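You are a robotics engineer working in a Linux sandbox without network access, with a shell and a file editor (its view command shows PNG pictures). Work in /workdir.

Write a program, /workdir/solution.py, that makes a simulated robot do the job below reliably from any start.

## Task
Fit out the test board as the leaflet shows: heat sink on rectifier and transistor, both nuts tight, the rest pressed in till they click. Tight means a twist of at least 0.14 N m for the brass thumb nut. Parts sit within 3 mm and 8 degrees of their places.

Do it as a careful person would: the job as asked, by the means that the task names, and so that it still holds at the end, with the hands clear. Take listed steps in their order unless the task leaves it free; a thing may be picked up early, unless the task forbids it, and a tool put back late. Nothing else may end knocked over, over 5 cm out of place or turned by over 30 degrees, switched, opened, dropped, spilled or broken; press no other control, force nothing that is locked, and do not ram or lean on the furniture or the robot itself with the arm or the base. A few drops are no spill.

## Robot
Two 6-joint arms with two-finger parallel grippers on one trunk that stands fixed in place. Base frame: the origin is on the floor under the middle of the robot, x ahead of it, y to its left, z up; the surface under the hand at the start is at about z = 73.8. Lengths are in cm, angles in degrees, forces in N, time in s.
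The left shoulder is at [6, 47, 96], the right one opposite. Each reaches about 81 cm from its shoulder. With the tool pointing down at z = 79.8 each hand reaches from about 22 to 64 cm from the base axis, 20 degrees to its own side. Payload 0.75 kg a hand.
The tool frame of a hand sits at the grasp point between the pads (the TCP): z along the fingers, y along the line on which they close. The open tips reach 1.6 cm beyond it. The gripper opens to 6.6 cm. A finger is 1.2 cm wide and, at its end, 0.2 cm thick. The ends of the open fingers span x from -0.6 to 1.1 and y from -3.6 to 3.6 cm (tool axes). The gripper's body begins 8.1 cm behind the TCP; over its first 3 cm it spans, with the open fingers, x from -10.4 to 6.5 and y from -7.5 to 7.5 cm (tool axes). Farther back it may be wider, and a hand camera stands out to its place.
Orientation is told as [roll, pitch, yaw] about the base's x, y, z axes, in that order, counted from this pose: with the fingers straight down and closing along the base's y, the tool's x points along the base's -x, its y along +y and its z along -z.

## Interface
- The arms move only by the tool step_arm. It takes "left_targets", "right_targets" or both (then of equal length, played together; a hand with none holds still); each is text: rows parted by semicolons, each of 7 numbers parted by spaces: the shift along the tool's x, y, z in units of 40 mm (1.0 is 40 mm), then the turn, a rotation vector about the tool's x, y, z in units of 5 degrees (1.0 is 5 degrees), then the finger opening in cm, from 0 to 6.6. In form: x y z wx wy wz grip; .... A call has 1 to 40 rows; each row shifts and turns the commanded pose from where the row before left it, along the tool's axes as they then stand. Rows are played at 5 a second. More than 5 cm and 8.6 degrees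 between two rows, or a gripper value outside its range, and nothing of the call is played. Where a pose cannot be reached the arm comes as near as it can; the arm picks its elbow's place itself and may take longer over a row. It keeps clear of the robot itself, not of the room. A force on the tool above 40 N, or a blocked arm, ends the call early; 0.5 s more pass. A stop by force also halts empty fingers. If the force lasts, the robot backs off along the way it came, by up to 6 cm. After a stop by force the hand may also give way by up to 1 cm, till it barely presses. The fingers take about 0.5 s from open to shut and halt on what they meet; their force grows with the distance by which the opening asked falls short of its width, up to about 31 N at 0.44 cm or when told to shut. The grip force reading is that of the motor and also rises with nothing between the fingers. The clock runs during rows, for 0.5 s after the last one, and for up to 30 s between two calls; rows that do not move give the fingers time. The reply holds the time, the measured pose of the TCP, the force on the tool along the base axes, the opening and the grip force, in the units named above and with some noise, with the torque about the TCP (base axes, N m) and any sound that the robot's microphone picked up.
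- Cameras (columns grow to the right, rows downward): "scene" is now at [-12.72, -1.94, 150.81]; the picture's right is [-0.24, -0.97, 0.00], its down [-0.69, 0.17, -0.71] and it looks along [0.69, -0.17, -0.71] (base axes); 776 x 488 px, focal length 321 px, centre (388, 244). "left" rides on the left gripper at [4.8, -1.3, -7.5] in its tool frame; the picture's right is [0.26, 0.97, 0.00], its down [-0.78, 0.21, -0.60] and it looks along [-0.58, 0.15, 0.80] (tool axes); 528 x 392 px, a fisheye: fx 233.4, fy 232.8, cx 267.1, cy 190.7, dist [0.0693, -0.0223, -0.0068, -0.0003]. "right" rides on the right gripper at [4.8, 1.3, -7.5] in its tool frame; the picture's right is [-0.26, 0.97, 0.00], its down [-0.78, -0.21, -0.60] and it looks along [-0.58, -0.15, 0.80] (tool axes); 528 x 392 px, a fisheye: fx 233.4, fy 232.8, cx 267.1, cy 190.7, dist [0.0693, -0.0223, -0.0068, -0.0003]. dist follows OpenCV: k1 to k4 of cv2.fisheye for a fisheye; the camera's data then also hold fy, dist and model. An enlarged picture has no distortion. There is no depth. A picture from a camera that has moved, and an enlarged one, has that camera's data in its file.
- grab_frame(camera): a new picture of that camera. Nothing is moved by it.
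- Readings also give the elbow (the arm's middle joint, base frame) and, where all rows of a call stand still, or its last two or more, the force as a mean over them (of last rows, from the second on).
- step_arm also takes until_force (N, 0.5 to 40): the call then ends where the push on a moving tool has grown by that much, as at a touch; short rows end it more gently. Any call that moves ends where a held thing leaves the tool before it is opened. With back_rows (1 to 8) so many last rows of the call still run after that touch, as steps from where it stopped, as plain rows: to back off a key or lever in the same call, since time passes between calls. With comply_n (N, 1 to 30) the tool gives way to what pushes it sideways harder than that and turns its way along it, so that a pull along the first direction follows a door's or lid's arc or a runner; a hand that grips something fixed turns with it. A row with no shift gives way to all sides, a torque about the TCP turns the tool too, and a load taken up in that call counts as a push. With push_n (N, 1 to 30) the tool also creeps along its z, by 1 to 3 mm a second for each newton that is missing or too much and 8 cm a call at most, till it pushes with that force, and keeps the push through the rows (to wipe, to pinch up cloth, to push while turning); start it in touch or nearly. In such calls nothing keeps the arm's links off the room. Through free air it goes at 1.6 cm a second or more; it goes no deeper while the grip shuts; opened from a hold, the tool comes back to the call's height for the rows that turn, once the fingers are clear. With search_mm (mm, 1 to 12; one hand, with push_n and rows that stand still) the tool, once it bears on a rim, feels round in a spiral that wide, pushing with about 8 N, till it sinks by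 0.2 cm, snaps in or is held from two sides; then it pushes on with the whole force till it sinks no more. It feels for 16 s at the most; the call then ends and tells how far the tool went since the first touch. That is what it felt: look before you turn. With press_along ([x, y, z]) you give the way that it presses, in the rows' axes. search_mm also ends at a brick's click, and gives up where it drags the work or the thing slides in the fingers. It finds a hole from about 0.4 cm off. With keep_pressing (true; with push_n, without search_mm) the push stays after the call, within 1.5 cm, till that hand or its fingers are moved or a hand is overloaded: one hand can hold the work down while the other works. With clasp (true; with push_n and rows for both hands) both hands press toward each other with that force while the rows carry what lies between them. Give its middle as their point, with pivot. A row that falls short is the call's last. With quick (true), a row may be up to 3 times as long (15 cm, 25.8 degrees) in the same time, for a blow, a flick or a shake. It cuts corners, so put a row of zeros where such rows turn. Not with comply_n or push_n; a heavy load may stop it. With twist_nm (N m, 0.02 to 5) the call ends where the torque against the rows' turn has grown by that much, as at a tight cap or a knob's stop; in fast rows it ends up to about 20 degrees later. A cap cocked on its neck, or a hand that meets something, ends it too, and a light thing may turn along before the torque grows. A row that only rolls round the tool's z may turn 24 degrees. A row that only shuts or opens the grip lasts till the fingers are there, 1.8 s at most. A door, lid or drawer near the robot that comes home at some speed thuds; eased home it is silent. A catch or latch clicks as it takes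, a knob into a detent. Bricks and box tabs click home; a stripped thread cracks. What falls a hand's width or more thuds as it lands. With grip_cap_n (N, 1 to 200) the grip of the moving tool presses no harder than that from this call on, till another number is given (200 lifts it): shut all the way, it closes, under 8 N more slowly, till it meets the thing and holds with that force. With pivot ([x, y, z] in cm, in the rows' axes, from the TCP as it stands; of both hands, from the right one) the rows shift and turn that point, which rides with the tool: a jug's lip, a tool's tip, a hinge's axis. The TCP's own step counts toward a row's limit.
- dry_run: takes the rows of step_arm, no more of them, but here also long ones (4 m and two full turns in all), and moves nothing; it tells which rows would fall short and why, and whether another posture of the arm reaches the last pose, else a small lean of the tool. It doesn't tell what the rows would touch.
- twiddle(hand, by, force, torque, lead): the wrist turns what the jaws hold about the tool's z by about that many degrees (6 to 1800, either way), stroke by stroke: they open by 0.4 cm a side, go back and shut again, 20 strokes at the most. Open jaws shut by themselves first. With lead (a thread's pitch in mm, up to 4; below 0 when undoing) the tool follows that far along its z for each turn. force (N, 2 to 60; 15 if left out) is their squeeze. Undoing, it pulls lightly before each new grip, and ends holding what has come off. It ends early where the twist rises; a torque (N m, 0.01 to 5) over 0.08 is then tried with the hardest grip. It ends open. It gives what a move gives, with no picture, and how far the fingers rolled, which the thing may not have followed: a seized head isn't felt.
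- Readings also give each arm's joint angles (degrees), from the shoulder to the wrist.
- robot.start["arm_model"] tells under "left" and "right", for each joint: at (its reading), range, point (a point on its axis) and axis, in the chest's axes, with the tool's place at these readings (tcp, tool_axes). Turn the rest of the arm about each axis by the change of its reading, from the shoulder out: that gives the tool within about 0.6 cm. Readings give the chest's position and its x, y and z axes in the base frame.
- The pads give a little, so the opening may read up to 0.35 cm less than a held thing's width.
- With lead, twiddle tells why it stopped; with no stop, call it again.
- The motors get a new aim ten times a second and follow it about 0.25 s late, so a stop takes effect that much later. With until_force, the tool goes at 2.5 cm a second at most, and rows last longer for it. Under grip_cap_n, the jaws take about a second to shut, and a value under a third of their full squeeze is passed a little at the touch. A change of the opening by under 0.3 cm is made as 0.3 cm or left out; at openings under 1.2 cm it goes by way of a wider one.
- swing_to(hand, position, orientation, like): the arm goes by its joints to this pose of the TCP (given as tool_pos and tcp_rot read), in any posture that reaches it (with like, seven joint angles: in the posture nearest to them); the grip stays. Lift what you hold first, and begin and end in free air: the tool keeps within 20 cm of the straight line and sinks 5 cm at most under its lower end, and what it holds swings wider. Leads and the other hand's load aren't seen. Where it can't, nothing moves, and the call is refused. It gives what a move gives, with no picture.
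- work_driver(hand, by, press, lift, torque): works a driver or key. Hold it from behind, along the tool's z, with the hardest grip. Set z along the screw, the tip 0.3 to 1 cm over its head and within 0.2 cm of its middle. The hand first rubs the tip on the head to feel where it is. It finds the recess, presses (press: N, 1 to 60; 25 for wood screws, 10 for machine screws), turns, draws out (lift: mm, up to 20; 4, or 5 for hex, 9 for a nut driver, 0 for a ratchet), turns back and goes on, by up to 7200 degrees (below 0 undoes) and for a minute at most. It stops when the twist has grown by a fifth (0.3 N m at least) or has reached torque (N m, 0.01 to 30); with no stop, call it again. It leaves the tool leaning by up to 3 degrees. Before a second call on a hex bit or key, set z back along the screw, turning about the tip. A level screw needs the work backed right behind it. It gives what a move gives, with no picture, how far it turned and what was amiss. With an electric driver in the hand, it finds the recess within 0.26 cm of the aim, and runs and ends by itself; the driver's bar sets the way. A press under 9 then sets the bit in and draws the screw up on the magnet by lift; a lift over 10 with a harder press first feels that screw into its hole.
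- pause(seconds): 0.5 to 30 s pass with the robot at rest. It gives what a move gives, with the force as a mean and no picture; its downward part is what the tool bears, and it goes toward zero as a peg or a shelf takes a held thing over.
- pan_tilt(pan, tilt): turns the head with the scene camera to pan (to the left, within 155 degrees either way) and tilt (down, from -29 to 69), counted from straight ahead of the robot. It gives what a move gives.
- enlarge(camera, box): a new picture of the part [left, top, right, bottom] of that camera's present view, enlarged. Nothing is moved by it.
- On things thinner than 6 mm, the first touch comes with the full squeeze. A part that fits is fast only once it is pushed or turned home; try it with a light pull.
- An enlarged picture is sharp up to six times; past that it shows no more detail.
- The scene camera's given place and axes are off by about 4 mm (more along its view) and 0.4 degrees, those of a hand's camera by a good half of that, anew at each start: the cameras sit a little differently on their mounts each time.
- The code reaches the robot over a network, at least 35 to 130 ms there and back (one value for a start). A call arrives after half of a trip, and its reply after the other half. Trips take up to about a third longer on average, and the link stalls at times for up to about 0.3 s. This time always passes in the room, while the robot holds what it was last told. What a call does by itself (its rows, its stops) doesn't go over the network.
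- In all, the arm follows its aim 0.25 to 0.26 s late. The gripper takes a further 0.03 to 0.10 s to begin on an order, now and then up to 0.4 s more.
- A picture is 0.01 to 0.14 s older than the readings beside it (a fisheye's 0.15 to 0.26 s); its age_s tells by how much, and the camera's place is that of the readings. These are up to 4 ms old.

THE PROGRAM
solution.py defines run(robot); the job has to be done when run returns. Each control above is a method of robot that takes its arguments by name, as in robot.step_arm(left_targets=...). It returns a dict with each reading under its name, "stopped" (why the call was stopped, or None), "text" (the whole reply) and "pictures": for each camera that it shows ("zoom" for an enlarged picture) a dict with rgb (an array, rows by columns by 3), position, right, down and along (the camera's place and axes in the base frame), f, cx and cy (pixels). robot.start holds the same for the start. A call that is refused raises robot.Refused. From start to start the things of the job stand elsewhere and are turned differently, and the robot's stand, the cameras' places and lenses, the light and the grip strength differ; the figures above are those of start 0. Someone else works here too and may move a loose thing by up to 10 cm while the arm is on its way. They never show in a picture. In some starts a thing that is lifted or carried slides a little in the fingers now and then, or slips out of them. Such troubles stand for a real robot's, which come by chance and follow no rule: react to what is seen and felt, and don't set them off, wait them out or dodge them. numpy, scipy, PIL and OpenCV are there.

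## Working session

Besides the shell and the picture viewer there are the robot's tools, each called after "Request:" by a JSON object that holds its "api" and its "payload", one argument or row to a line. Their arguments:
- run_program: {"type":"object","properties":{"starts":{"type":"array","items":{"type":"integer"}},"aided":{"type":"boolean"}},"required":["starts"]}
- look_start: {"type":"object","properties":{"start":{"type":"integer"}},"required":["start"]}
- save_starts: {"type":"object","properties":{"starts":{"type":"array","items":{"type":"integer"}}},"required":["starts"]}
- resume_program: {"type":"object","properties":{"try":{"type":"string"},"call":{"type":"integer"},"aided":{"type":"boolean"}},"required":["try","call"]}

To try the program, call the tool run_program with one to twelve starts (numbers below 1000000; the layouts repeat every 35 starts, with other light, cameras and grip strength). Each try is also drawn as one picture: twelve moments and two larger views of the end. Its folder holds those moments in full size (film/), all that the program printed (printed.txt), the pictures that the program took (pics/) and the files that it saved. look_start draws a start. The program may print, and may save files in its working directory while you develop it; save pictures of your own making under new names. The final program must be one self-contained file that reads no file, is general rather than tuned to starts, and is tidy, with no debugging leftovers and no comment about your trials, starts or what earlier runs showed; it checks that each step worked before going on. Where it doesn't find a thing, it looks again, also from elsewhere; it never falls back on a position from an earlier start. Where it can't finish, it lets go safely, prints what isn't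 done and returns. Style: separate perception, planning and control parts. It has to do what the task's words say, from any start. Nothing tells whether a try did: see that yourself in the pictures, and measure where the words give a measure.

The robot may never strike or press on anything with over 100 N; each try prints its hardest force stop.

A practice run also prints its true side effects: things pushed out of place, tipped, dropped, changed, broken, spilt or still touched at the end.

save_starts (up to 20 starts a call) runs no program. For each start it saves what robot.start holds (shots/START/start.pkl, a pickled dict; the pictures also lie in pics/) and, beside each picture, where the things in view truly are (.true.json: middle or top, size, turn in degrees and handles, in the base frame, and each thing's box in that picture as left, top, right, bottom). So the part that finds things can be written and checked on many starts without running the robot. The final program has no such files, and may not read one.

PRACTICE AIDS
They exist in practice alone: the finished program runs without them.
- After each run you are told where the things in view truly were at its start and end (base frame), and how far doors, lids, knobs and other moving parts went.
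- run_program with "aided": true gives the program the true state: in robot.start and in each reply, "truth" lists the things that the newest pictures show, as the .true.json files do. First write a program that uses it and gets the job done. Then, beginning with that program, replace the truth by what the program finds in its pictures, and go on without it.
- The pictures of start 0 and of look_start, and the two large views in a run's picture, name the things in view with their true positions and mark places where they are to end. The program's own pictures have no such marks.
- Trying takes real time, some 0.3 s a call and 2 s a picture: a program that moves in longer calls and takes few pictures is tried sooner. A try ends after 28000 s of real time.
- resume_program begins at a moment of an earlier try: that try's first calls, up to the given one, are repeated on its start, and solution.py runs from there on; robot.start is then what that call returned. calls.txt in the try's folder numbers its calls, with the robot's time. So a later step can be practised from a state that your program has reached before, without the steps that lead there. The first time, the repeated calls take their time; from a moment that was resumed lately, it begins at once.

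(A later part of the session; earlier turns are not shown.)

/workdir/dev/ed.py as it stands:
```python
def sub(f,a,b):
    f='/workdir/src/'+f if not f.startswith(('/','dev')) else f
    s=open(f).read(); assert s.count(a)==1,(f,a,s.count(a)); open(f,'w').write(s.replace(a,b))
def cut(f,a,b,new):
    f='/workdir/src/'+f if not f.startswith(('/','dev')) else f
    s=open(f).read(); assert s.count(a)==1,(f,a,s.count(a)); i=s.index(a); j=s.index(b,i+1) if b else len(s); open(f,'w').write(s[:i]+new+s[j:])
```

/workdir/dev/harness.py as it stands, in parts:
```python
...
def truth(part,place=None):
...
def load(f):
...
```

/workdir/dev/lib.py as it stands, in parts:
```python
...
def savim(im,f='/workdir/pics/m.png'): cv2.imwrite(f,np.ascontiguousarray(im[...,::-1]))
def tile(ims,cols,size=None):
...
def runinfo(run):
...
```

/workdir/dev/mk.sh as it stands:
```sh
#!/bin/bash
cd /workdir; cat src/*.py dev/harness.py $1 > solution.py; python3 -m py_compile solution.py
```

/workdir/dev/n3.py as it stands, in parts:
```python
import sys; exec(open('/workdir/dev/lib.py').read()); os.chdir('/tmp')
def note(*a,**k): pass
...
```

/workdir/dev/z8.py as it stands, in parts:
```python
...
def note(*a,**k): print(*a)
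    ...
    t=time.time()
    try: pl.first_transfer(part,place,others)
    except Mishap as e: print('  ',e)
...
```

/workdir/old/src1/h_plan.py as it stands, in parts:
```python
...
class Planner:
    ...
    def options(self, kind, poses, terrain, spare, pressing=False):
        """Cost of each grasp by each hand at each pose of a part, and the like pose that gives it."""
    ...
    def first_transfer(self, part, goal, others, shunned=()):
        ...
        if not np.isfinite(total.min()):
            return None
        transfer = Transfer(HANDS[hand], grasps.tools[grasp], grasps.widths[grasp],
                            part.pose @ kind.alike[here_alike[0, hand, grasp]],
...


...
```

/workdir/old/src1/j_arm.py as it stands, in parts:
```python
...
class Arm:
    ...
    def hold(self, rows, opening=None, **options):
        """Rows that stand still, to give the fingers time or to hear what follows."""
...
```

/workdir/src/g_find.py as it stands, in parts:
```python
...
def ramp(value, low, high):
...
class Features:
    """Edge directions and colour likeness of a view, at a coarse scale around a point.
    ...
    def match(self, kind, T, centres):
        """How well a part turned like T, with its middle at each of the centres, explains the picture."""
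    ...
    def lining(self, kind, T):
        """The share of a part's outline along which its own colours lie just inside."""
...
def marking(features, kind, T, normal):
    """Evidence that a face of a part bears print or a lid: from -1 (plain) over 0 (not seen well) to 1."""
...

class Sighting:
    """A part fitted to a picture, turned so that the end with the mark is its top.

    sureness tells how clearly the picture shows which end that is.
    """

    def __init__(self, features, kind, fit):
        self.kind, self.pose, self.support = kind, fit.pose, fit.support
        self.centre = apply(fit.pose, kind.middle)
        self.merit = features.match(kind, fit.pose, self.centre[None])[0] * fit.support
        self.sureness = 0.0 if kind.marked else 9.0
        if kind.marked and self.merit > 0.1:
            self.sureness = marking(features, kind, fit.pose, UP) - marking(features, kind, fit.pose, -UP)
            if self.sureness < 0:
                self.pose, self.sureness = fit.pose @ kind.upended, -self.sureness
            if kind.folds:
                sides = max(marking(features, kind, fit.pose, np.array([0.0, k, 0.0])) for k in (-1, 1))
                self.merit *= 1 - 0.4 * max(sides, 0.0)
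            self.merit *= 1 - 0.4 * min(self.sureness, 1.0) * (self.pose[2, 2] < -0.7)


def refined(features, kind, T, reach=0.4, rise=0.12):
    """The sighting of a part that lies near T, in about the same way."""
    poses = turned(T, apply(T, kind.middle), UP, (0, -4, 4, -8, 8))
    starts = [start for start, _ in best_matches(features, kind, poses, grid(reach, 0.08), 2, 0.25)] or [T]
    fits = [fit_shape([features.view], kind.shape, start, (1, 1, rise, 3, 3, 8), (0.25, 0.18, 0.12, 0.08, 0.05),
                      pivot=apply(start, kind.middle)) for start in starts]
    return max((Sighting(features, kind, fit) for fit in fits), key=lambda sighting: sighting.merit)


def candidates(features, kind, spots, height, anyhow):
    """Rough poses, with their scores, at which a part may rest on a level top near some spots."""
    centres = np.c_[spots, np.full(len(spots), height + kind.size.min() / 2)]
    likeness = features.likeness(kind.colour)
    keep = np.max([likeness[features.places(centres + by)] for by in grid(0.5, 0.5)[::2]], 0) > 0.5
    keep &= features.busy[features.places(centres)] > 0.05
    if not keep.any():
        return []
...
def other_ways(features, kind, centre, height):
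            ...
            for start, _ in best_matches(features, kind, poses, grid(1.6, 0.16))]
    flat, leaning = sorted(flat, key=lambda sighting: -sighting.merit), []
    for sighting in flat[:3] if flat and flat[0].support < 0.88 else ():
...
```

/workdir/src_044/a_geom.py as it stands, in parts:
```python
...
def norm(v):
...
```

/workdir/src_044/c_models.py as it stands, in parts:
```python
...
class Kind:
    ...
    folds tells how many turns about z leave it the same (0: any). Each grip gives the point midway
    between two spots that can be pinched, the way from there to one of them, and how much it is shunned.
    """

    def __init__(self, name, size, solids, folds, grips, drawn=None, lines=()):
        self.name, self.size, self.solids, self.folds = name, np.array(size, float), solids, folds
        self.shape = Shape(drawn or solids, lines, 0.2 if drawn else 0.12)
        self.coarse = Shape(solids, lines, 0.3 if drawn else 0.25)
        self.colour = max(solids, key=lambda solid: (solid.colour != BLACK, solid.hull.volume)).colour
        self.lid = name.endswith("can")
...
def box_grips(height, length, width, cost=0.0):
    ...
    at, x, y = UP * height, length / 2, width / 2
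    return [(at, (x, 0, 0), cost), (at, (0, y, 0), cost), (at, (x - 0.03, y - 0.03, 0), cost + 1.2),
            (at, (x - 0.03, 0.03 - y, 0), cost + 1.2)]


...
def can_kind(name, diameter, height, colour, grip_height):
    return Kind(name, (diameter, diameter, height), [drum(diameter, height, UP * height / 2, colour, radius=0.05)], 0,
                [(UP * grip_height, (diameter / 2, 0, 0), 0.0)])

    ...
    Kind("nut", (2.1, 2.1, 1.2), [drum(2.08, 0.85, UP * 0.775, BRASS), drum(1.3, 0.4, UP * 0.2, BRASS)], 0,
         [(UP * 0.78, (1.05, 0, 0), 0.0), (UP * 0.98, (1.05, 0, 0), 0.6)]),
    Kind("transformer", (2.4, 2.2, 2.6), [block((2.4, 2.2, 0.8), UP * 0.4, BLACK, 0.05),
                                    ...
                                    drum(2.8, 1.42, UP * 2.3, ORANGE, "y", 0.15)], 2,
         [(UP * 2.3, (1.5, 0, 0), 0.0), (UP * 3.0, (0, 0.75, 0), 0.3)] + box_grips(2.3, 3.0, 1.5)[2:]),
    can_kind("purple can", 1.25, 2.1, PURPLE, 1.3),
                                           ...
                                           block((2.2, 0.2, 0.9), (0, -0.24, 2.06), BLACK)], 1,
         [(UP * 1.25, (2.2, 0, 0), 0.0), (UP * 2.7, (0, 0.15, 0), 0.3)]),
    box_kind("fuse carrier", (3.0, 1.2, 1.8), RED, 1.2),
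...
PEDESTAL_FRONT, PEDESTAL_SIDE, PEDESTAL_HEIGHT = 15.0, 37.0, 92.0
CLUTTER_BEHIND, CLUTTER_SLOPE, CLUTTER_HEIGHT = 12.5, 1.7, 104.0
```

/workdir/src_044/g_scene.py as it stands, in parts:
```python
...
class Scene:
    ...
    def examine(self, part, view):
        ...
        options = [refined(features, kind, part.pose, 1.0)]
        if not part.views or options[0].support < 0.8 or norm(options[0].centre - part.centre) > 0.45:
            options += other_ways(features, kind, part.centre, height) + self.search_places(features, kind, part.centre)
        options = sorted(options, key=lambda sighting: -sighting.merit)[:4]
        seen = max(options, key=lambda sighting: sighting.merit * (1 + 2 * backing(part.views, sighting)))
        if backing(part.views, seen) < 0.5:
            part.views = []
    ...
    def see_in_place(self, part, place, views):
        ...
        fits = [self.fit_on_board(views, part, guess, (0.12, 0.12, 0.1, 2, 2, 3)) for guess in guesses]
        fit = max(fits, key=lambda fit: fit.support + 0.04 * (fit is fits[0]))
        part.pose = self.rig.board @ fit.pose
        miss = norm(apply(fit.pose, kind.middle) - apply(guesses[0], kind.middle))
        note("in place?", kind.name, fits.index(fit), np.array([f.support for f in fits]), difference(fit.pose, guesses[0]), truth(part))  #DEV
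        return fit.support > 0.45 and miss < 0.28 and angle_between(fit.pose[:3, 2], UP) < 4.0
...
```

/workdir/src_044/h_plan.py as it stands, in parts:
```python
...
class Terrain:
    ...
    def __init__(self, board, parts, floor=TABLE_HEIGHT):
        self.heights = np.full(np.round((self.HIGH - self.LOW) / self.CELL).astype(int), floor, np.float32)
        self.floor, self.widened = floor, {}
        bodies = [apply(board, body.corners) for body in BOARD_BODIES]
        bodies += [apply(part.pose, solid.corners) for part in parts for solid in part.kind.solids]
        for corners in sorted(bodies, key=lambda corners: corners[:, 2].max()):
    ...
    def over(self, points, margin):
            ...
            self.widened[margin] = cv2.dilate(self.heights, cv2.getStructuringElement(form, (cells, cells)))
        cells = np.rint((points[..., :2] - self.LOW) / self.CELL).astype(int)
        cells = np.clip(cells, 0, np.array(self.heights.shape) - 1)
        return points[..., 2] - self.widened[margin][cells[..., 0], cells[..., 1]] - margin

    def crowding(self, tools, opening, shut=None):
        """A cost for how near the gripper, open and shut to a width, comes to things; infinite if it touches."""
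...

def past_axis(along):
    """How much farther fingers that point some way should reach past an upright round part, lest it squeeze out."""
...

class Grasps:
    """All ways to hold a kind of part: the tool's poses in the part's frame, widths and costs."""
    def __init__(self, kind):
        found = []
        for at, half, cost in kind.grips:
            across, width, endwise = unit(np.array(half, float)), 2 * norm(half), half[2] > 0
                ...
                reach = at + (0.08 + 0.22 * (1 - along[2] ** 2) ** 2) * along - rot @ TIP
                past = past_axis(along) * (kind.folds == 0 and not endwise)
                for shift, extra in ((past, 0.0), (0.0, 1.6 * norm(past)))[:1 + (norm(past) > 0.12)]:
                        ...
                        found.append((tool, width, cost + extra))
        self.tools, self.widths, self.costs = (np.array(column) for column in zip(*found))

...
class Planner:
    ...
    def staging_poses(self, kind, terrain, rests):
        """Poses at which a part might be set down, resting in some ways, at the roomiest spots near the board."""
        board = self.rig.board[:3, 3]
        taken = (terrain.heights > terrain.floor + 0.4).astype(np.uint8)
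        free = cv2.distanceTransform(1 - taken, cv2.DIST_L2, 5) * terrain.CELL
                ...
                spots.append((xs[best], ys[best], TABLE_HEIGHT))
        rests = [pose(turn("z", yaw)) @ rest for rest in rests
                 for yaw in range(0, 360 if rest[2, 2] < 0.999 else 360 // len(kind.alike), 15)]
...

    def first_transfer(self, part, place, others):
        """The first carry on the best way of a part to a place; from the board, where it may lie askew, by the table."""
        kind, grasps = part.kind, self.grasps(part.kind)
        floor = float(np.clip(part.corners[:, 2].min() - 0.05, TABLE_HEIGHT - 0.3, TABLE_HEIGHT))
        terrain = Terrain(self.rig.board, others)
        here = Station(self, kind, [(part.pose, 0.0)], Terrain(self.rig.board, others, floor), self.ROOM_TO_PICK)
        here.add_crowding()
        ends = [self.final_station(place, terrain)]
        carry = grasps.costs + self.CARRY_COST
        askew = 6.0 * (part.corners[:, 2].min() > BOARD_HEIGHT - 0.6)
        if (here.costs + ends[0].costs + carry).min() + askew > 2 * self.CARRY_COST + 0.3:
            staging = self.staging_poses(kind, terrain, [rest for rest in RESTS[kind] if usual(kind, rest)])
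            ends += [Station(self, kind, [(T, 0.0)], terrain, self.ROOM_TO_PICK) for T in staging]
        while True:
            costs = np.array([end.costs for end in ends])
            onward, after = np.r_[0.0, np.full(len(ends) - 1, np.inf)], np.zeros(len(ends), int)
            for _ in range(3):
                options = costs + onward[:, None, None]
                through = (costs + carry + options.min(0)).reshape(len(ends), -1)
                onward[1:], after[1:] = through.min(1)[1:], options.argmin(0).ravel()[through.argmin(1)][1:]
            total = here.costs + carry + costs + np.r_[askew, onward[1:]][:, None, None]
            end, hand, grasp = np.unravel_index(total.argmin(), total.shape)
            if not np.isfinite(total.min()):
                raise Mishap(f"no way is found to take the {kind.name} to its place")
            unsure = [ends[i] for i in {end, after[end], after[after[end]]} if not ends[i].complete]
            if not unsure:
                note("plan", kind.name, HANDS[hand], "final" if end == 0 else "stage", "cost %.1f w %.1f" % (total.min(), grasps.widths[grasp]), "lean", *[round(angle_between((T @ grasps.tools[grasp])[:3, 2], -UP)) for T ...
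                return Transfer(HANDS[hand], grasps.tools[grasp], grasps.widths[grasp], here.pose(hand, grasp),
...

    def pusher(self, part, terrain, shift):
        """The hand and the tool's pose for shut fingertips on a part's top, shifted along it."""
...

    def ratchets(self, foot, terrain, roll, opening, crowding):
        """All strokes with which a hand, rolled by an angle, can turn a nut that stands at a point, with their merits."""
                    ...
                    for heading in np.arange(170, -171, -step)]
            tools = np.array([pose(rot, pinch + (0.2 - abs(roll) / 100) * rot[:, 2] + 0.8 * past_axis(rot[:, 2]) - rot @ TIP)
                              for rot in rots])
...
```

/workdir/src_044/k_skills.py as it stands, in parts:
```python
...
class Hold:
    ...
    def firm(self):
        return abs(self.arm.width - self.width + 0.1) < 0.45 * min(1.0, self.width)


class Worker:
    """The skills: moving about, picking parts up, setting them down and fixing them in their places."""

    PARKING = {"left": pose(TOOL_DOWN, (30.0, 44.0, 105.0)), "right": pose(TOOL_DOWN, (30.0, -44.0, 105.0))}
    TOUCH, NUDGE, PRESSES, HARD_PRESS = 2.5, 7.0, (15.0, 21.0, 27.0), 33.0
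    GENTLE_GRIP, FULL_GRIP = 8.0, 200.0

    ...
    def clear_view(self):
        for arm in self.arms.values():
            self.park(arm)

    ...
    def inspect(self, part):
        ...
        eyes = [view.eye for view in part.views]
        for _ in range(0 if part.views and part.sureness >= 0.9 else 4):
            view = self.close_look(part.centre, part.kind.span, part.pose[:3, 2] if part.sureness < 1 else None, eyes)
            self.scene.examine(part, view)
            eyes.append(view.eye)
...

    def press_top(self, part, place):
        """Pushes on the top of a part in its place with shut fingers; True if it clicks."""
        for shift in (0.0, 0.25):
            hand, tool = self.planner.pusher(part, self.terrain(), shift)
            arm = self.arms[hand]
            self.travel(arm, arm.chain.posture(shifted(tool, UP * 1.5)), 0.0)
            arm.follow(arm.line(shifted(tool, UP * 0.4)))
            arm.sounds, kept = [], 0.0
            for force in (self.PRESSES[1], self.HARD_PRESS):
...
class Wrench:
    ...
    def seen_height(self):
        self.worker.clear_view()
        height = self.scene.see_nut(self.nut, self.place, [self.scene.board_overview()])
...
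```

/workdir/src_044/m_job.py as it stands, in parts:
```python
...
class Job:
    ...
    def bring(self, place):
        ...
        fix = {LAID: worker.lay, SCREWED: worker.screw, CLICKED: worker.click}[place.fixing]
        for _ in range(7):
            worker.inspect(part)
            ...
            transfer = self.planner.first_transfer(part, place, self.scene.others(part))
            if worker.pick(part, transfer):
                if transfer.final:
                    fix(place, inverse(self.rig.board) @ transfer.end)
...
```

```bash
cd /workdir; cat > /tmp/e2.py <<'E'
exec(open('/workdir/dev/ed.py').read())
cut('g_find.py','class Sighting:','def refined(','''class Sighting:
    """A part fitted to a picture, turned so that the end with the mark is its top.

    sureness tells how clearly the picture shows which end that is; rank decides among sightings of the same thing.
    """

    def __init__(self, features, kind, fit):
        self.kind, self.pose, self.support = kind, fit.pose, fit.support
        self.centre = apply(fit.pose, kind.middle)
        self.merit = features.match(kind, fit.pose, self.centre[None])[0] * fit.support
        self.sureness = 0.0 if kind.marked else 9.0
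        if kind.marked and self.merit > 0.1:
            self.read_marks(features)
        if kind.telltale:
            view = features.view.behind([(fit.pose, kind.solids, -0.02)], self.centre, kind.span)
            wrong = fit_shape([view], kind.telltale, fit.pose, (0.02, 0.02, 0.02, 0.2, 0.2, 0.2), (0.08, 0.05))
            self.merit *= 1 - 0.6 * ramp(wrong.support, 0.35, 0.7) * (wrong.length > 2)
        self.lining = features.lining(kind, fit.pose)

    @property
    def rank(self):
        return self.merit * (0.3 + 0.7 * self.lining)

    def read_marks(self, features):
        """Print on a side speaks against the pose; a plain end tells little where a side could pass for an end."""
        kind, T = self.kind, self.pose
        cubic = kind.folds and abs(kind.size[0] - kind.size[2]) < 0.3
        top, bottom = (marking(features, kind, T, end) for end in (UP, -UP))
        top, bottom = (max(mark, 0.2 * mark) if cubic else mark for mark in (top, bottom))
        self.pose, self.sureness = T if top >= bottom else T @ kind.upended, abs(top - bottom)
        if kind.folds:
            sides = [marking(features, kind, T, k * axis) for axis in np.eye(3)[0 if cubic else 1:2] for k in (-1, 1)]
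            self.merit *= 1 - 0.4 * max(*sides, 0.0)
        self.merit *= 1 - 0.4 * min(self.sureness, 1.0) * (self.pose[2, 2] < -0.7)


''')
sub('g_find.py',"for fit in fits), key=lambda sighting: sighting.merit)","for fit in fits), key=lambda sighting: sighting.rank)")
sub('g_find.py',"flat, leaning = sorted(flat, key=lambda sighting: -sighting.merit), []","flat, leaning = sorted(flat, key=lambda sighting: -sighting.rank), []")
sub('c_models.py','''    between two spots that can be pinched, the way from there to one of them, and how much it is shunned.
    """

    def __init__(self, name, size, solids, folds, grips, drawn=None, lines=()):
        self.name, self.size, self.solids, self.folds = name, np.array(size, float), solids, folds
''','''    between two spots that can be pinched, the way from there to one of them, and how much it is shunned.
    telltale is a shape that shows only if the part is the other way up.
    """

    def __init__(self, name, size, solids, folds, grips, drawn=None, lines=(), telltale=None):
        self.name, self.size, self.solids, self.folds = name, np.array(size, float), solids, folds
        self.telltale = telltale
''')
sub('c_models.py','''(UP * 0.98, (1.05, 0, 0), 0.6)]),''','''(UP * 0.98, (1.05, 0, 0), 0.6)],
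         telltale=Shape([drum(1.3, 0.35, UP * 1.375, BRASS)])),''')
sub('c_models.py','''(UP * 2.7, (0, 0.15, 0), 0.3)]),''','''(UP * 2.7, (0, 0.15, 0), 0.3), (UP * 0.5, (2.2, 0, 0), 0.7)]),''')
sub('g_scene.py','''        if not part.views or options[0].support < 0.8 or norm(options[0].centre - part.centre) > 0.45:
''','''        if (not part.views or part.sureness < 0.9 or options[0].support < 0.8
                or norm(options[0].centre - part.centre) > 0.45):
''')
sub('g_scene.py','''        options = sorted(options, key=lambda sighting: -sighting.merit)[:4]
        seen = max(options, key=lambda sighting: sighting.merit * (1 + 2 * backing(part.views, sighting)))
''','''        options = sorted(options, key=lambda sighting: -sighting.rank)[:4]
        seen = max(options, key=lambda sighting: sighting.rank * (1 + 2 * backing(part.views, sighting)))
''')
sub('g_scene.py','''        fit = max(fits, key=lambda fit: fit.support + 0.04 * (fit is fits[0]))
''','''        pictures = [Features(self.screened(view, part).within(board), place.at) for view, board in views]
        fit = max(fits, key=lambda fit: fit.support + 0.04 * (fit is fits[0])
                  + 0.5 * np.mean([features.lining(kind, fit.pose) for features in pictures]))
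''')
sub('g_scene.py','''np.array([f.support for f in fits]), difference''','''np.array([f.support for f in fits]), np.array([np.mean([F.lining(kind, f.pose) for F in pictures]) for f in fits]), difference''')
sub('k_skills.py','''        for _ in range(0 if part.views and part.sureness >= 0.9 else 4):
            view = self.close_look(part.centre, part.kind.span, part.pose[:3, 2] if part.sureness < 1 else None, eyes)
''','''        for count in range(0 if part.views and part.sureness >= 0.9 else 4):
            axis = part.pose[:3, 2] if part.sureness < 1 and count < 2 else None
            view = self.close_look(part.centre, part.kind.span, axis, eyes)
''')
sub('k_skills.py','''        return abs(self.arm.width - self.width + 0.1) < 0.45 * min(1.0, self.width)
''','''        return abs(self.arm.width - self.width + 0.1) < 0.45 * min(1.0, self.width)

    def renew(self):
        """Shuts the fingers once more, and tells whether the part is still between them, however turned."""
        self.arm.set_fingers(0.0)
        if not self.firm and self.arm.width > 0.5:
            self.width = self.arm.width + 0.1
        return self.firm
''')
cut('m_job.py','''        for arm in self.arms.values():
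            if arm.astray and''','''        worker.clear_view()''','''        if hold and not hold.renew():
            worker.hold = None
            self.scene.forget(hold.part)
        for arm in self.arms.values():
            if arm.astray and not (worker.hold and hold.arm is arm):
                arm.set_fingers(min(max(arm.width + 0.8, 3.0), FULL_OPENING), grip_cap_n=Worker.FULL_GRIP)
            arm.regain()
        if worker.hold:
            worker.set_aside()
''')
E
python3 /tmp/e2.py; cat > dev/n4.py <<'E'
import sys; exec(open('/workdir/dev/lib.py').read()); os.chdir('/tmp')
ims=[]
for run in sys.argv[2:]:
    pics,job,log=runinfo(run); B=job.rig.board[:3,3]
    f=sorted(glob.glob('/workdir/runs/%s/pics/*_scene.png'%run))[-1]; p=json.load(open(f[:-4]+'.json')); p['rgb']=cv2.imread(f)[...,::-1]; v=job.rig.view(p,'scene')
    S=8; ys=np.arange(40,-70,-1/S); xs=np.arange(22,-28,-1/S); Y,X=np.meshgrid(ys,xs)
    im=sample(v.image,v.project(np.stack([X+B[0],Y+B[1],np.full_like(X,float(sys.argv[1]))],-1))).astype(np.uint8).copy()
    for y in range(-60,41,10): cv2.line(im,(int((40-y)*S),0),(int((40-y)*S),400),(255,0,255),1); cv2.putText(im,str(y),(int((40-y)*S)+2,395),0,.4,(255,255,0))
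    for x in range(-20,21,10): cv2.line(im,(0,int((22-x)*S)),(880,int((22-x)*S)),(255,0,255),1); cv2.putText(im,str(x),(2,int((22-x)*S)-2),0,.4,(255,255,0))
    ims.append(im)
savim(tile(ims,2))
E
OMP_NUM_THREADS=1 python3 dev/n4.py 73.6 044_start399 044_start385 044_start392 044_start402
```

```text
(no output)
```

View /workdir/pics/m.png

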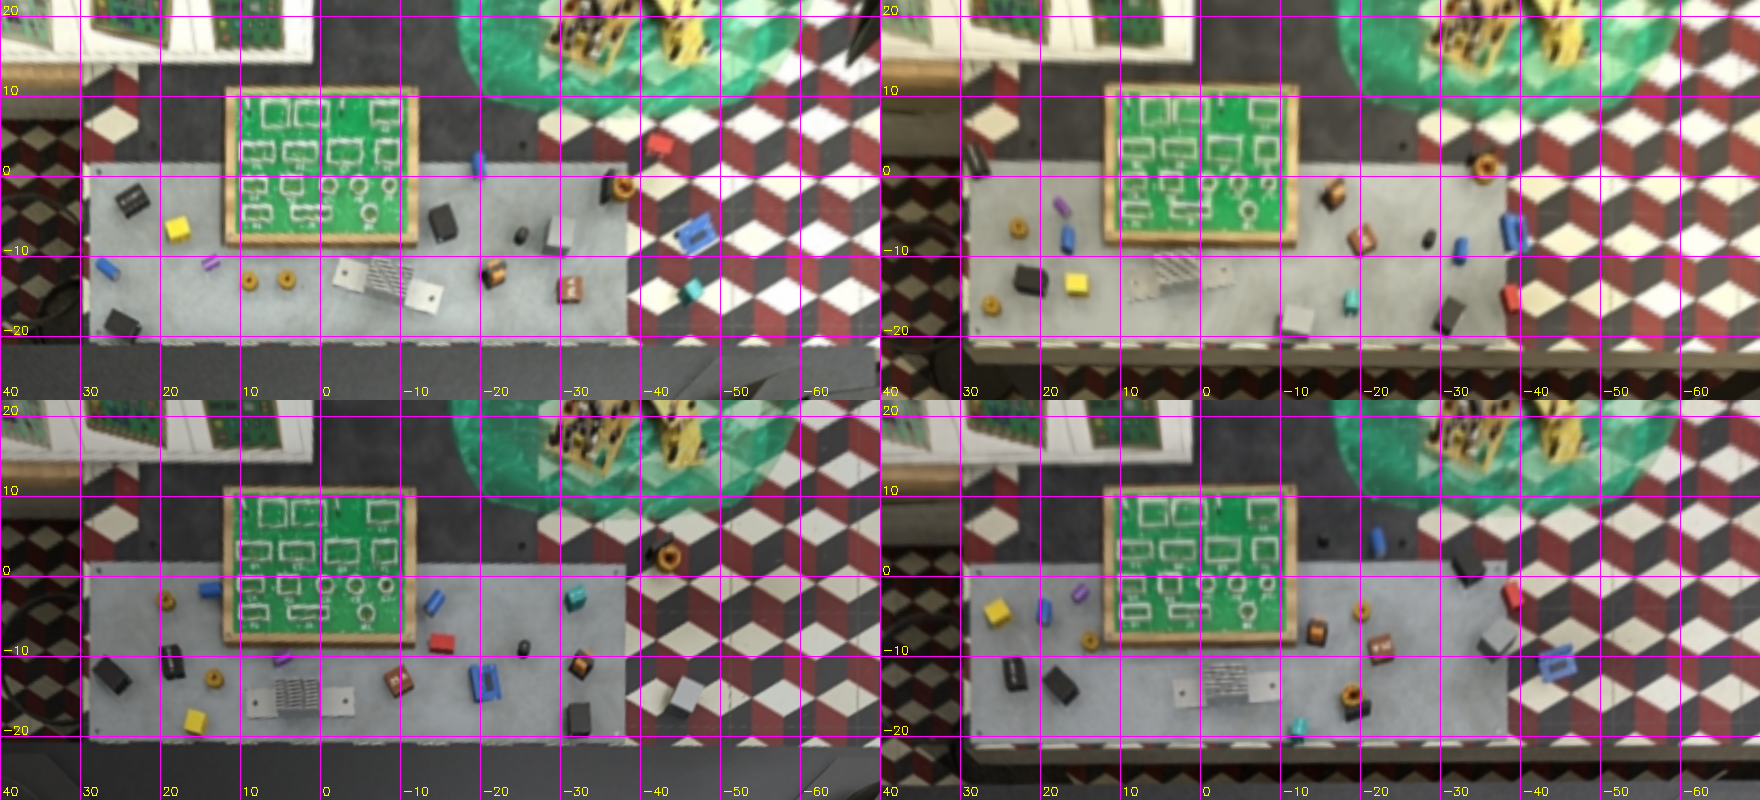

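```bash
cd /workdir; cat > dev/n5.py <<'E'
import sys; exec(open('/workdir/dev/lib.py').read()); os.chdir('/tmp')
out=[]
for d in sorted(glob.glob('/workdir/runs/044*')):
    run=d.split('/')[-1]; pics,job,log=runinfo(run); B=job.rig.board[:3,3]
    picks=[int(l.split()[0]) for l in open(d+'/log.txt') if ' width 200' in l]
    for r in log:
        if r['n']-1 in picks and r['path']:
            ch=job.rig.chains[r['hand']]; P=np.array([apply(ch.forward(q),TIP) for q in [r['q0'],*r['path'][0]]])-B
            a,b=P[0,:2],P[-1,:2]; t=np.clip((P[:,:2]-a)@(b-a)/max((b-a)@(b-a),1e-6),0,1); dev=np.linalg.norm(P[:,:2]-a-t[:,None]*(b-a),axis=1).max()
            out.append((dev,P[:,0].min(),P[:,1].max(),P[:,2].max(),len(P),(P[:,0]<-19.5).mean()+(P[:,1]>28).mean(),((P[:,0]>3)&(P[:,1]<-17)).mean(),((np.abs(P[:,0])<10.5)&(np.abs(P[:,1])<13)).mean()))
out=np.array(out); print(len(out)); print(np.percentile(out,[1,10,50,90,99],axis=0)); print(out.mean(0))
E
OMP_NUM_THREADS=1 python3 dev/n5.py; python3 dev/z7.py '04[0-4]' | tail -30 | cut -c1-200
```

```text
163
[[  0.17 -21.29 -19.98   0.47  12.00   0.00   0.00   0.00]
 [  0.69 -18.55 -10.22   2.05  15.00   0.00   0.00   0.00]
 [  2.16 -16.67   2.84   5.18  24.00   0.00   0.00   0.43]
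 [  7.18  -7.27  21.64   6.87  33.80   0.00   0.00   0.61]
 [ 10.11  -0.66  26.23   8.89  38.00   0.35   0.20   0.70]]
[  3.04 -14.28   3.33   4.80  23.64   0.01   0.01   0.38]
040_start1 0 nut w2.1 lean 35/35 +418 r3; nut w2.1 lean 35/35 +488 r13; nut w2.1 lean 35/35 +518 r13; nut w2.1 lean 35/35 +536 r14; nut w2.1 lean 35/35 +613 r14
040_start5 0 blue can w1.6 lean 42/40 +544 r11
041_start1 19 heat sink w5.0 lean 41/40 +1 r8
042_start1 29 heat sink w5.0 lean 45/45 +1 r6
042_start2 25 nut w2.1 lean 50/50 +24 r2
042_start4 2 rectifier w2.8 lean 20/20 +11 r5
042_start6 25 choke w3.0 lean 51/45 +1 r9
044_start398 10 nut w2.1 lean 15/15 +1 r12
044_start399 25 choke w3.0 lean 46/50 +1 r28; choke w3.0 lean 51/45 +1 r-; choke w3.0 lean 5/5 +1 r8; choke w3.0 lean 5/5 +1 r7
044_start400 2 transistor w4.2 lean 50/50 +6 r-; transistor w4.2 lean 50/50 +1 r16
[(('transistor', '4.2'), 2, 6), (('rectifier', '2.8'), 1, 38), (('heat sink', '5.0'), 2, 17), (('nut', '2.1'), 7, 48), (('choke', '3.0'), 5, 39), (('blue can', '1.6'), 1, 42), (('choke', '3.3'), 0, 1)
```

```bash
cd /workdir; cat > /tmp/e3.py <<'E'
exec(open('/workdir/dev/ed.py').read())
# grips with a line of contact
sub('c_models.py','''    between two spots that can be pinched, the way from there to one of them, and how much it is shunned.
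    telltale''','''    between two spots that can be pinched, the way from there to one of them, how much it is shunned and,
    unless the spots are flat, the direction in which they are straight. telltale''')
sub('c_models.py',''' is a shape that shows only if the part is the other way up.
''',''' is a shape that shows only
    if the part is the other way up.
''')
sub('c_models.py','''    return [(at, (x, 0, 0), cost), (at, (0, y, 0), cost), (at, (x - 0.03, y - 0.03, 0), cost + 1.2),
            (at, (x - 0.03, 0.03 - y, 0), cost + 1.2)]
''','''    return [(at, (x, 0, 0), cost), (at, (0, y, 0), cost), (at, (x - 0.03, y - 0.03, 0), cost + 1.4, UP),
            (at, (x - 0.03, 0.03 - y, 0), cost + 1.4, UP)]
''')
sub('c_models.py','[(UP * grip_height, (diameter / 2, 0, 0), 0.0)])','[(UP * grip_height, (diameter / 2, 0, 0), 0.0, UP)])')
sub('c_models.py','[(UP * 0.78, (1.05, 0, 0), 0.0), (UP * 0.98, (1.05, 0, 0), 0.6)],','[(UP * 0.78, (1.05, 0, 0), 0.0, UP), (UP * 0.98, (1.05, 0, 0), 0.6, UP)],')
sub('c_models.py','''[(UP * 2.3, (1.5, 0, 0), 0.0), (UP * 3.0, (0, 0.75, 0), 0.3)] + box_grips(2.3, 3.0, 1.5)[2:]),''',
'''[(UP * 2.3, (1.5, 0, 0), 0.1, np.eye(3)[1]), (UP * 3.0, (0, 0.75, 0), 0.3)]
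         + [(UP * 2.3, (1.47, y, 0), 1.6, np.zeros(3)) for y in (-0.72, 0.72)]),''')
cut('h_plan.py','def past_axis(along):','class Grasps:','''def past_ridge(along, ridge=UP):
    """How much farther fingers that point some way should reach past a ridge or a round side, lest it squeeze out."""
    return 0.5 * max(abs(along @ ridge), abs(along[2])) * (along - (along @ ridge) * ridge)


''')
sub('h_plan.py','for at, half, cost in kind.grips:','for at, half, cost, *ridge in kind.grips:')
sub('h_plan.py','past = past_axis(along) * (kind.folds == 0 and not endwise)','past = past_ridge(along, *ridge) * len(ridge)')
sub('h_plan.py','0.8 * past_axis(rot[:, 2])','0.8 * past_ridge(rot[:, 2])')
# the bag and the table's edges
sub('c_models.py','''CLUTTER_BEHIND, CLUTTER_SLOPE''','''TABLE_FRONT, TABLE_LEFT = -21.0, 29.0
BAG = [block((length, 13.0 - front, 2 * height), (37.5, 6.5 + front / 2, TABLE_HEIGHT - BOARD_HEIGHT))
       for length, front, height in ((22.0, 6.6, 1.5), (33.0, 8.3, 3.5), (41.0, 11.0, 5.0))]
CLUTTER_BEHIND, CLUTTER_SLOPE''')
sub('h_plan.py','''for body in BOARD_BODIES]
''','''for body in BOARD_BODIES + BAG]
''')
sub('h_plan.py','''        self.floor, self.widened = floor, {}
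''','''        self.board, self.floor, self.widened = board, floor, {}
''')
cut('h_plan.py','''        cells = np.rint((points[..., :2] - self.LOW) / self.CELL).astype(int)
''','''    def crowding(''','''        return points[..., 2] - self.widened[margin][self.cells(points)] - margin

    def cells(self, points):
        cells = np.rint((points[..., :2] - self.LOW) / self.CELL).astype(int)
        return tuple(np.moveaxis(np.clip(cells, 0, np.array(self.heights.shape) - 1), -1, 0))

    def room(self, points, level):
        """How far points lie from whatever rises over a level, and from the table's edges; negative inside."""
        taken = (self.heights > level + 0.4).astype(np.uint8)
        free = cv2.distanceTransform(1 - taken, cv2.DIST_L2, 5) - cv2.distanceTransform(taken, cv2.DIST_L2, 5)
        local = points[..., :2] - self.board[:2, 3]
        edges = np.minimum(local[..., 0] - TABLE_FRONT, TABLE_LEFT - local[..., 1])
        return np.minimum(free[self.cells(points)] * self.CELL, edges + 1.0)

''')
cut('h_plan.py','''        board = self.rig.board[:3, 3]
        taken =''','''        rests = [pose(turn("z", yaw))''','''        around = np.stack(np.meshgrid(np.arange(-17.0, -2, 0.5), np.arange(-26.0, 22, 0.5)), -1).reshape(-1, 2)
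        points = np.c_[around + self.rig.board[:2, 3], np.full(len(around), TABLE_HEIGHT)]
        room, spots = terrain.room(points, terrain.floor), []
        merit = np.minimum(room, kind.span / 2 + 3.0) - 0.02 * np.abs(points[:, 1])
        for strip in range(4):
            best = np.where(np.digitize(around[:, 1], (-10, 0, 10)) == strip, merit, -np.inf).argmax()
            spots += [points[best]] * int(room[best] > min(kind.span / 2 + 0.6, 3.0))
''')
cut('h_plan.py','''    def first_transfer(''','''        while True:''','''    def first_transfer(self, part, place, others):
        """The first carry on the best way of a part to a place, or None if there is no way."""
        kind, terrain = part.kind, Terrain(self.rig.board, others)
        floor = float(np.clip(part.corners[:, 2].min() - 0.05, TABLE_HEIGHT - 0.7, TABLE_HEIGHT))
        here = Station(self, kind, [(part.pose, 0.0)], Terrain(self.rig.board, others, floor), self.ROOM_TO_PICK)
        here.add_crowding()
        ends = [self.final_station(place, terrain)]
        askew = 6.0 * (part.corners[:, 2].min() > BOARD_HEIGHT - 0.6)
        if not np.isfinite(here.costs.min()):
            return None
        if (here.costs + ends[0].costs + here.grasps.costs).min() + askew < self.CARRY_COST + 0.3:
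            return self.cheapest_start(here, ends, askew)
        for common in (True, False):
            staging = self.staging_poses(kind, terrain, [rest for rest in RESTS[kind] if usual(kind, rest) == common])
            ends += [Station(self, kind, [(T, 0.0)], terrain, self.ROOM_TO_PICK) for T in staging]
            transfer = self.cheapest_start(here, ends, askew)
            if transfer:
                return transfer
        return None

    def cheapest_start(self, here, ends, toll):
        """The first carry of the cheapest series from a station to the first of some others; a direct one pays a toll."""
        grasps = here.grasps
        carry = grasps.costs + self.CARRY_COST
''')
sub('h_plan.py','np.r_[askew, onward[1:]]','np.r_[toll, onward[1:]]')
sub('h_plan.py','''                raise Mishap(f"no way is found to take the {kind.name} to its place")
''','''                return None
''')
sub('h_plan.py','note("plan", kind.name, HANDS[hand]','note("plan", grasps.name, HANDS[hand]')
sub('h_plan.py','''        self.tools, self.widths, self.costs = (np''','''        self.name = kind.name  #DEV
        self.tools, self.widths, self.costs = (np''')
cut('h_plan.py','''    def pusher(''','''    def ratchets(''','''    def pusher(self, spot, terrain):
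        """The hand and the tool's pose for shut fingertips on a spot."""
        rots = [turn("z", heading) @ turn("y", -lean) @ TOOL_DOWN @ turn("z", roll) for roll in (0, 180)
                for lean in range(0, 61, 10) for heading in range(0, 360, 10)]
        tools = np.array([pose(rot, spot - rot @ (TIP + np.sign(-rot[2, 0].round(2)) * np.array([TIP_HALF_WIDTH, 0, 0])))
                          for rot in rots])
        crowding = np.min([terrain.crowding(pose(None, UP * height) @ tools, 0.0) + price
                           for height, price in ((0.45, 0.0), (1.5, 9.0))], 0)
        costs = np.array([self.strain(hand, tools, True) + crowding for hand in HANDS])
        if not np.isfinite(costs.min()):
            raise Unreachable("no hand reaches the top of a part")
        hand, best = np.unravel_index(costs.argmin(), costs.shape)
        return HANDS[hand], tools[best]

    def way_out(self, part, terrain):
        """A spot on top of a part, and the shift by which that is best drawn to bring the part into the open."""
        body = apply(part.pose, skin(part.kind.solids, 0.15))
        ways = circle(2.0, 24)
        swept = body[::5] + ways[:, None, None] * np.array([0.4, 1.0, 2.0])[:, None, None]
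        way = ways[np.minimum(terrain.room(swept, body[:, 2].min()), 2.5).min(2).sum(1).argmax()]
        apart = np.linalg.norm((body - part.centre + 0.3 * way)[:, :2], axis=1)
        rolls = part.kind.folds == 0 and abs(part.pose[2, 2]) < 0.7
        return body[(body[:, 2] - 3 * np.maximum(apart - 0.1, 0)).argmax()], way * (1.6 if rolls else 2.5)

''')
sub('k_skills.py','''            hand, tool = self.planner.pusher(part, self.terrain(), shift)
            arm = self.arms[hand]
            self.travel(arm, arm.chain.posture(shifted(tool, UP * 1.5)), 0.0)
            arm.follow(arm.line(shifted(tool, UP * 0.4)))
            arm.sounds, kept''','''            arm, tool = self.poise(apply(part.pose, (shift, 0.0, part.kind.size[2])), self.terrain())
            arm.follow(arm.line(shifted(tool, UP * 0.4)))
            arm.sounds, kept''')
sub('k_skills.py','''    def press_top(self, part, place):''','''    def poise(self, spot, terrain):
        """Takes shut fingertips over a spot; returns the arm, and the tool's pose with which they would touch it."""
        hand, tool = self.planner.pusher(spot, terrain)
        arm = self.arms[hand]
        self.travel(arm, arm.chain.posture(shifted(tool, UP * 1.5)), 0.0)
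        return arm, tool

    def drag(self, part):
        """Draws a part that can't be taken where it lies a little way into the open, with fingertips on its top."""
        terrain = Terrain(self.rig.board, self.scene.others(part))
        spot, way = self.planner.way_out(part, terrain)
        (arm, tool), centre = self.poise(spot, terrain), part.centre
        self.scene.examine(part, self.scene.look_at(arm.hand, part))
        tool = shifted(tool, part.centre - centre)
        arm.follow(arm.line(shifted(tool, UP * 0.4)))
        part.views = []
        arm.bear_down(arm.line(shifted(tool, -UP * 0.1), step=0.15), self.TOUCH)
        note("drag", way, difference(arm.tool, tool), truth(part))  #DEV
        arm.bear_down(arm.line(shifted(arm.tool, way), step=0.2), self.TOUCH, kept=self.TOUCH)
        note("dragged", difference(arm.tool, tool), truth(part))  #DEV
        part.pose = shifted(part.pose, way / 2)
        arm.relax()
        arm.rise(2.0)

    def press_top(self, part, place):''')
sub('m_job.py','''            if worker.pick(part, transfer):
''','''            if not transfer:
                worker.drag(part)
            elif worker.pick(part, transfer):
''')
sub('m_job.py','for _ in range(7):','for _ in range(9):')
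E
python3 /tmp/e3.py; sed -i 's/^    try: pl.first_transfer(part,place,others)/    try: print(pl.first_transfer(part,place,others) or pl.way_out(part,Terrain(job.rig.board,others)))/' dev/z8.py; OMP_NUM_THREADS=1 python3 dev/z8.py 044_392:656:purple 044_399:1086:control 044_400:99:transi; cat dev/x1.py; cat dev/r5.py
```

```text
044_392:656:purple [-10.74   4.59  -1.21] low 73.73 [-0.47  0.88  0.00] near []
  reachable 105 free 0 inf final 82 0.005320697528161892
(array([32.26, 19.64, 74.95]), array([-1.59,  0.21,  0.00]))
  0.7s
044_399:1086:control [ -7.85 -46.66  -1.84] low 73.30 [-0.85 -0.52 -0.09] near []
  reachable 116 free 4 1.150033561456443 final 77 0.00532113307253639
plan control card right stage cost 5.1 w 4.4 lean 40 55 room 22 25
<__main__.Transfer object at 0x7fdd739d1400>
  1.5s
044_400:99:transi [ 4.09 14.84 -1.29] low 73.67 [ 0.00 -0.00 -1.00] near [('black capacitor', array([-4.90, -1.33,  0.27]))]
  reachable 146 free 14 0.27473211072897075 final 16 2.5125710625111273
plan transistor left stage cost 12.8 w 2.4 lean 30 60 room 12 19
<__main__.Transfer object at 0x7fdd73ca7d90>
  4.6s
def start_no(): return int(os.getcwd().split('start')[-1])
def _nutlog(w,tag):
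    job=G.job
    if all(job.worker.parked(a) for a in job.arms.values()):
        for o in HANDS: job.scene.look(o,job.arms[o].tool[:3,3]-UP*30,2)
        job.scene.look('scene',w.nut.centre,4); note('NUT',tag,w.place.at[0],'h %.3f'%w.height,truth(w.nut))
_sh,_tn=Wrench.seen_height,Worker.tighten_nuts
def _sh2(s):
    h=_sh(s); _nutlog(s,'seen'); return h
def _tn2(s):
    _tn(s); s.clear_view()
    for w in s.wrenches.values(): _nutlog(w,'tight')
Wrench.seen_height,Worker.tighten_nuts=_sh2,_tn2
def run(robot):
    G.views=[]; G.max_mishaps=8
    if 35<=start_no()<350: Worker.tighten_nuts=lambda s:setattr(s,'nuts_tight',True)
    try:
        job=begin(robot); job.build(); print('checked',job.checked)
    except Enough as e: print('end',e)
    checkpoint(job,G.views)
exec(open('/workdir/dev/lib.py').read())
import sys
os.chdir('/tmp'); out=[]
def note(*a,**k): out.append(' '.join(map(str,a[2:])))
for s in map(int,sys.argv[1:]):
    st=pickle.load(open(f'/workdir/shots/{s}/start.pkl','rb')); rig=Rig(st)
    rig.first_guess=true_board(s)
    tr={}
    for c in ('scene','left','right'):
        for x in json.load(open(f'/workdir/shots/{s}/pics/000_{c}.true.json'))['things']: tr[x['name'],tuple(x['centre'])]=x
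    parts=[Part(*true_pose(x)) for x in tr.values() if x['name'] in NAMES]
    for p in parts: p.pose=p.kind.levelled(p.pose)
    pl=Planner(rig); print(s,rig.board[:3,3]); todo=list(PLACES)
    while todo:
        t=time.time(); place=pl.next_place([p for p in todo if p.step==todo[0].step],[p for p in parts if p.place]); todo.remove(place); t1=time.time()-t
        c=[p for p in parts if p.kind is place.kind and not p.place]; goal=rig.board@place.pose
        if not c: parts.append(Part(place.kind,goal)); parts[-1].place=place; continue
        p=c[0]; out.clear(); t=time.time()
        for n in range(4):
            try: x=pl.first_transfer(p,place,[o for o in parts if o is not p])
            except Mishap: out.append('NONE'); pickle.dump((p.pose,[(o.kind.name,o.pose) for o in parts if o is not p],goal),open(f'/tmp/none_{s}_{p.kind.name[:4]}.pkl','wb')); break
            p.pose=x.end
            if x.final: break
        p.pose=goal; p.place=place
        print('  ',place.kind.name[:9].ljust(9),'%.1f+%.1fs'%(t1,time.time()-t),' | '.join(out))
import resource; print('RSS MB',resource.getrusage(resource.RUSAGE_SELF).ru_maxrss/1024)
```

```bash
cd /workdir; python3 - <<'E'
exec(open('/workdir/dev/ed.py').read())
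sub('dev/r5.py',"""            try: x=pl.first_transfer(p,place,[o for o in parts if o is not p])
            except Mishap: out""","""            x=pl.first_transfer(p,place,[o for o in parts if o is not p])
            if not x: out""")
E
ls shots | tr '\n' ' '; (OMP_NUM_THREADS=1 python3 dev/r5.py 0 2 7 8 > /tmp/ra.txt 2>&1 &  OMP_NUM_THREADS=1 python3 dev/r5.py 10 14 16 3 > /tmp/rb.txt 2>&1; wait); cat /tmp/ra.txt /tmp/rb.txt | grep -E "NONE|Error|^[0-9]|cost ([5-9]|1[0-9])|w (4.2|3.3|3.8|3.9|2.6|2.8 lean [45])|RSS" | cut -c1-200
```

```text
0 1 10 11 12 13 14 15 16 17 18 19 2 3 4 5 6 7 8 9 0 [53.30  5.20 75.56]
   choke     0.7+0.8s right stage cost 5.2 w 3.0 lean 0 1 room 24 26 | right final cost 3.6 w 3.0 lean 46 50 room 28 4
   yellow ca 0.0+0.2s left final cost 2.5 w 2.6 lean 45 45 room 25 25
   control c 0.3+1.1s right stage cost 5.3 w 4.4 lean 46 60 room 25 11 | left final cost 1.5 w 4.4 lean 5 5 room 16 15
2 [58.30  0.20 75.56]
   transisto 1.7+0.4s left final cost 7.6 w 4.2 lean 50 50 room 21 1
   rectifier 0.0+2.2s right stage cost 8.8 w 2.8 lean 50 40 room 23 2 | left final cost 5.4 w 2.8 lean 40 50 room 8 1
   yellow ca 0.0+1.0s left stage cost 4.2 w 2.6 lean 5 5 room 20 21 | left final cost 2.5 w 2.6 lean 45 45 room 28 17
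   control c 0.2+0.8s right stage cost 5.2 w 4.4 lean 42 55 room 26 21 | left final cost 2.2 w 4.4 lean 35 35 room 10 10
7 [43.30 15.20 75.56]
   black cap 0.4+2.7s right stage cost 5.3 w 2.6 lean 5 5 room 31 20 | left final cost 2.5 w 3.6 lean 45 45 room 22 26
   blue can  1.3+11.4s left stage cost 5.0 w 2.6 lean 5 5 room 28 22 | left final cost 2.7 w 1.6 lean 45 45 room 26 32
   yellow ca 0.0+4.0s left stage cost 5.1 w 2.1 lean 15 15 room 33 16 | left final cost 2.5 w 2.6 lean 45 45 room 26 27
8 [58.30 -4.80 75.56]
   rectifier 1.2+0.7s right final cost 9.2 w 3.9 lean 51 57 room 20 0
   transisto 0.0+0.5s right final cost 8.5 w 3.6 lean 50 50 room 21 1
   heat sink 0.0+0.6s right stage cost 6.6 w 5.0 lean 0 0 room 12 16 | right final cost 5.1 w 6.1 lean 50 50 room 18 4
   black cap 0.0+0.9s left stage cost 6.2 w 2.6 lean 15 15 room 9 10 | left final cost 3.7 w 3.6 lean 40 50 room 20 3
   yellow ca 0.0+1.5s left stage cost 4.2 w 2.6 lean 0 0 room 14 16 | left final cost 2.6 w 2.6 lean 45 45 room 25 10
RSS MB 282.16796875
10 [43.30 -4.80 75.56]
   yellow ca 0.0+0.2s left final cost 2.5 w 2.6 lean 40 50 room 16 22
14 [43.30  0.20 75.56]
   yellow ca 0.0+0.2s left final cost 2.5 w 2.6 lean 45 45 room 16 29
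16 [48.30 15.20 75.56]
   yellow ca 0.0+3.2s left stage cost 4.2 w 2.6 lean 0 0 room 32 19 | left final cost 2.5 w 2.6 lean 45 45 room 19 23
3 [53.30 10.20 75.56]
   choke     0.9+0.8s right stage cost 5.6 w 3.0 lean 10 11 room 12 27 | left final cost 4.0 w 3.0 lean 46 50 room 7 3
   yellow ca 0.0+0.1s left final cost 2.5 w 2.6 lean 40 50 room 15 26
RSS MB 245.9375
```

```bash
cd /workdir; bash dev/mk.sh dev/x1.py; for r in 385 388 389 390 395 401 402 404; do echo $r; grep -E "NUT|ratchet" runs/044_start$r/log.txt | cut -c1-110 | awk '/ratchet/{k=$3" "$4" "$7; if(!(k in s)){s[k]=1; print}; next}{print}'; done | head -90
```

```text
385
159 NUT seen -8.6 h 0.530
186 NUT seen 2.6 h 0.530
186 ratchet left 95.625 3.2 lean 33 tilt 0 elbow 46
299 NUT seen -8.6 h 0.084
299 ratchet right 30.9375 3.2 lean 51 tilt 0 elbow 44
596 NUT seen 2.6 h 0.083
888 NUT tight -8.6 h 0.016
891 NUT tight 2.6 h -0.019
388
161 NUT seen -8.6 h 0.530
188 NUT seen 2.6 h 0.530
188 ratchet left 143.4375 3.2 lean 24 tilt 0 elbow 44
263 NUT seen -8.6 h 0.084
263 ratchet left 75.9375 3.2 lean 24 tilt 0 elbow 30
419 NUT seen 2.6 h 0.080
556 NUT tight -8.6 h 0.034
559 NUT tight 2.6 h -0.005
389
243 NUT seen -8.6 h 0.530
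268 NUT seen 2.6 h 0.530
268 ratchet left 118.125 3.2 lean 24 tilt 0 elbow 44
354 NUT seen -8.6 h 0.084
354 ratchet right 33.75 3.2 lean 51 tilt 0 elbow 44
626 NUT seen 2.6 h 0.080
747 NUT tight -8.6 h 0.019
750 NUT tight 2.6 h 0.032
390
152 NUT seen -8.6 h 0.530
180 NUT seen 2.6 h 0.530
180 ratchet left 194.0625 3.2 lean 3 tilt 0 elbow 44
247 NUT seen -8.6 h 0.080
247 ratchet right 118.125 3.2 lean 27 tilt 0 elbow 44
331 NUT seen 2.6 h 0.084
483 NUT tight -8.6 h 0.030
486 NUT tight 2.6 h -0.019
395
145 NUT seen -8.6 h 0.530
172 NUT seen 2.6 h 0.530
172 ratchet left 118.125 3.2 lean 27 tilt 0 elbow 45
270 NUT seen -8.6 h 0.084
270 ratchet right 165.9375 3.2 lean 9 tilt 0 elbow 44
340 NUT seen 2.6 h 0.080
456 NUT tight -8.6 h 0.034
459 NUT tight 2.6 h 0.025
401
139 NUT seen -8.6 h 0.530
165 NUT seen 2.6 h 0.530
165 ratchet left 340.3125 3.2 lean 0 tilt 0 elbow 65
218 NUT seen -8.6 h 0.080
218 ratchet left 151.875 3.2 lean 24 tilt 0 elbow 44
298 NUT seen 2.6 h 0.080
449 NUT tight -8.6 h 0.030
452 NUT tight 2.6 h -0.028
402
141 NUT seen -8.6 h 0.530
170 NUT seen 2.6 h 0.530
170 ratchet left 340.3125 3.2 lean 0 tilt 0 elbow 55
223 NUT seen -8.6 h 0.080
223 ratchet left 109.6875 3.2 lean 24 tilt 0 elbow 45
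310 NUT seen 2.6 h 0.080
443 NUT tight -8.6 h 0.008
446 NUT tight 2.6 h 0.025
404
152 NUT seen -8.6 h 0.530
177 NUT seen 2.6 h 0.530
177 ratchet left 340.3125 3.2 lean 0 tilt 0 elbow 72
226 NUT seen -8.6 h 0.080
226 ratchet left 160.3125 3.2 lean 15 tilt 0 elbow 44
295 NUT seen 2.6 h 0.080
448 NUT tight -8.6 h 0.008
451 NUT tight 2.6 h 0.010
```

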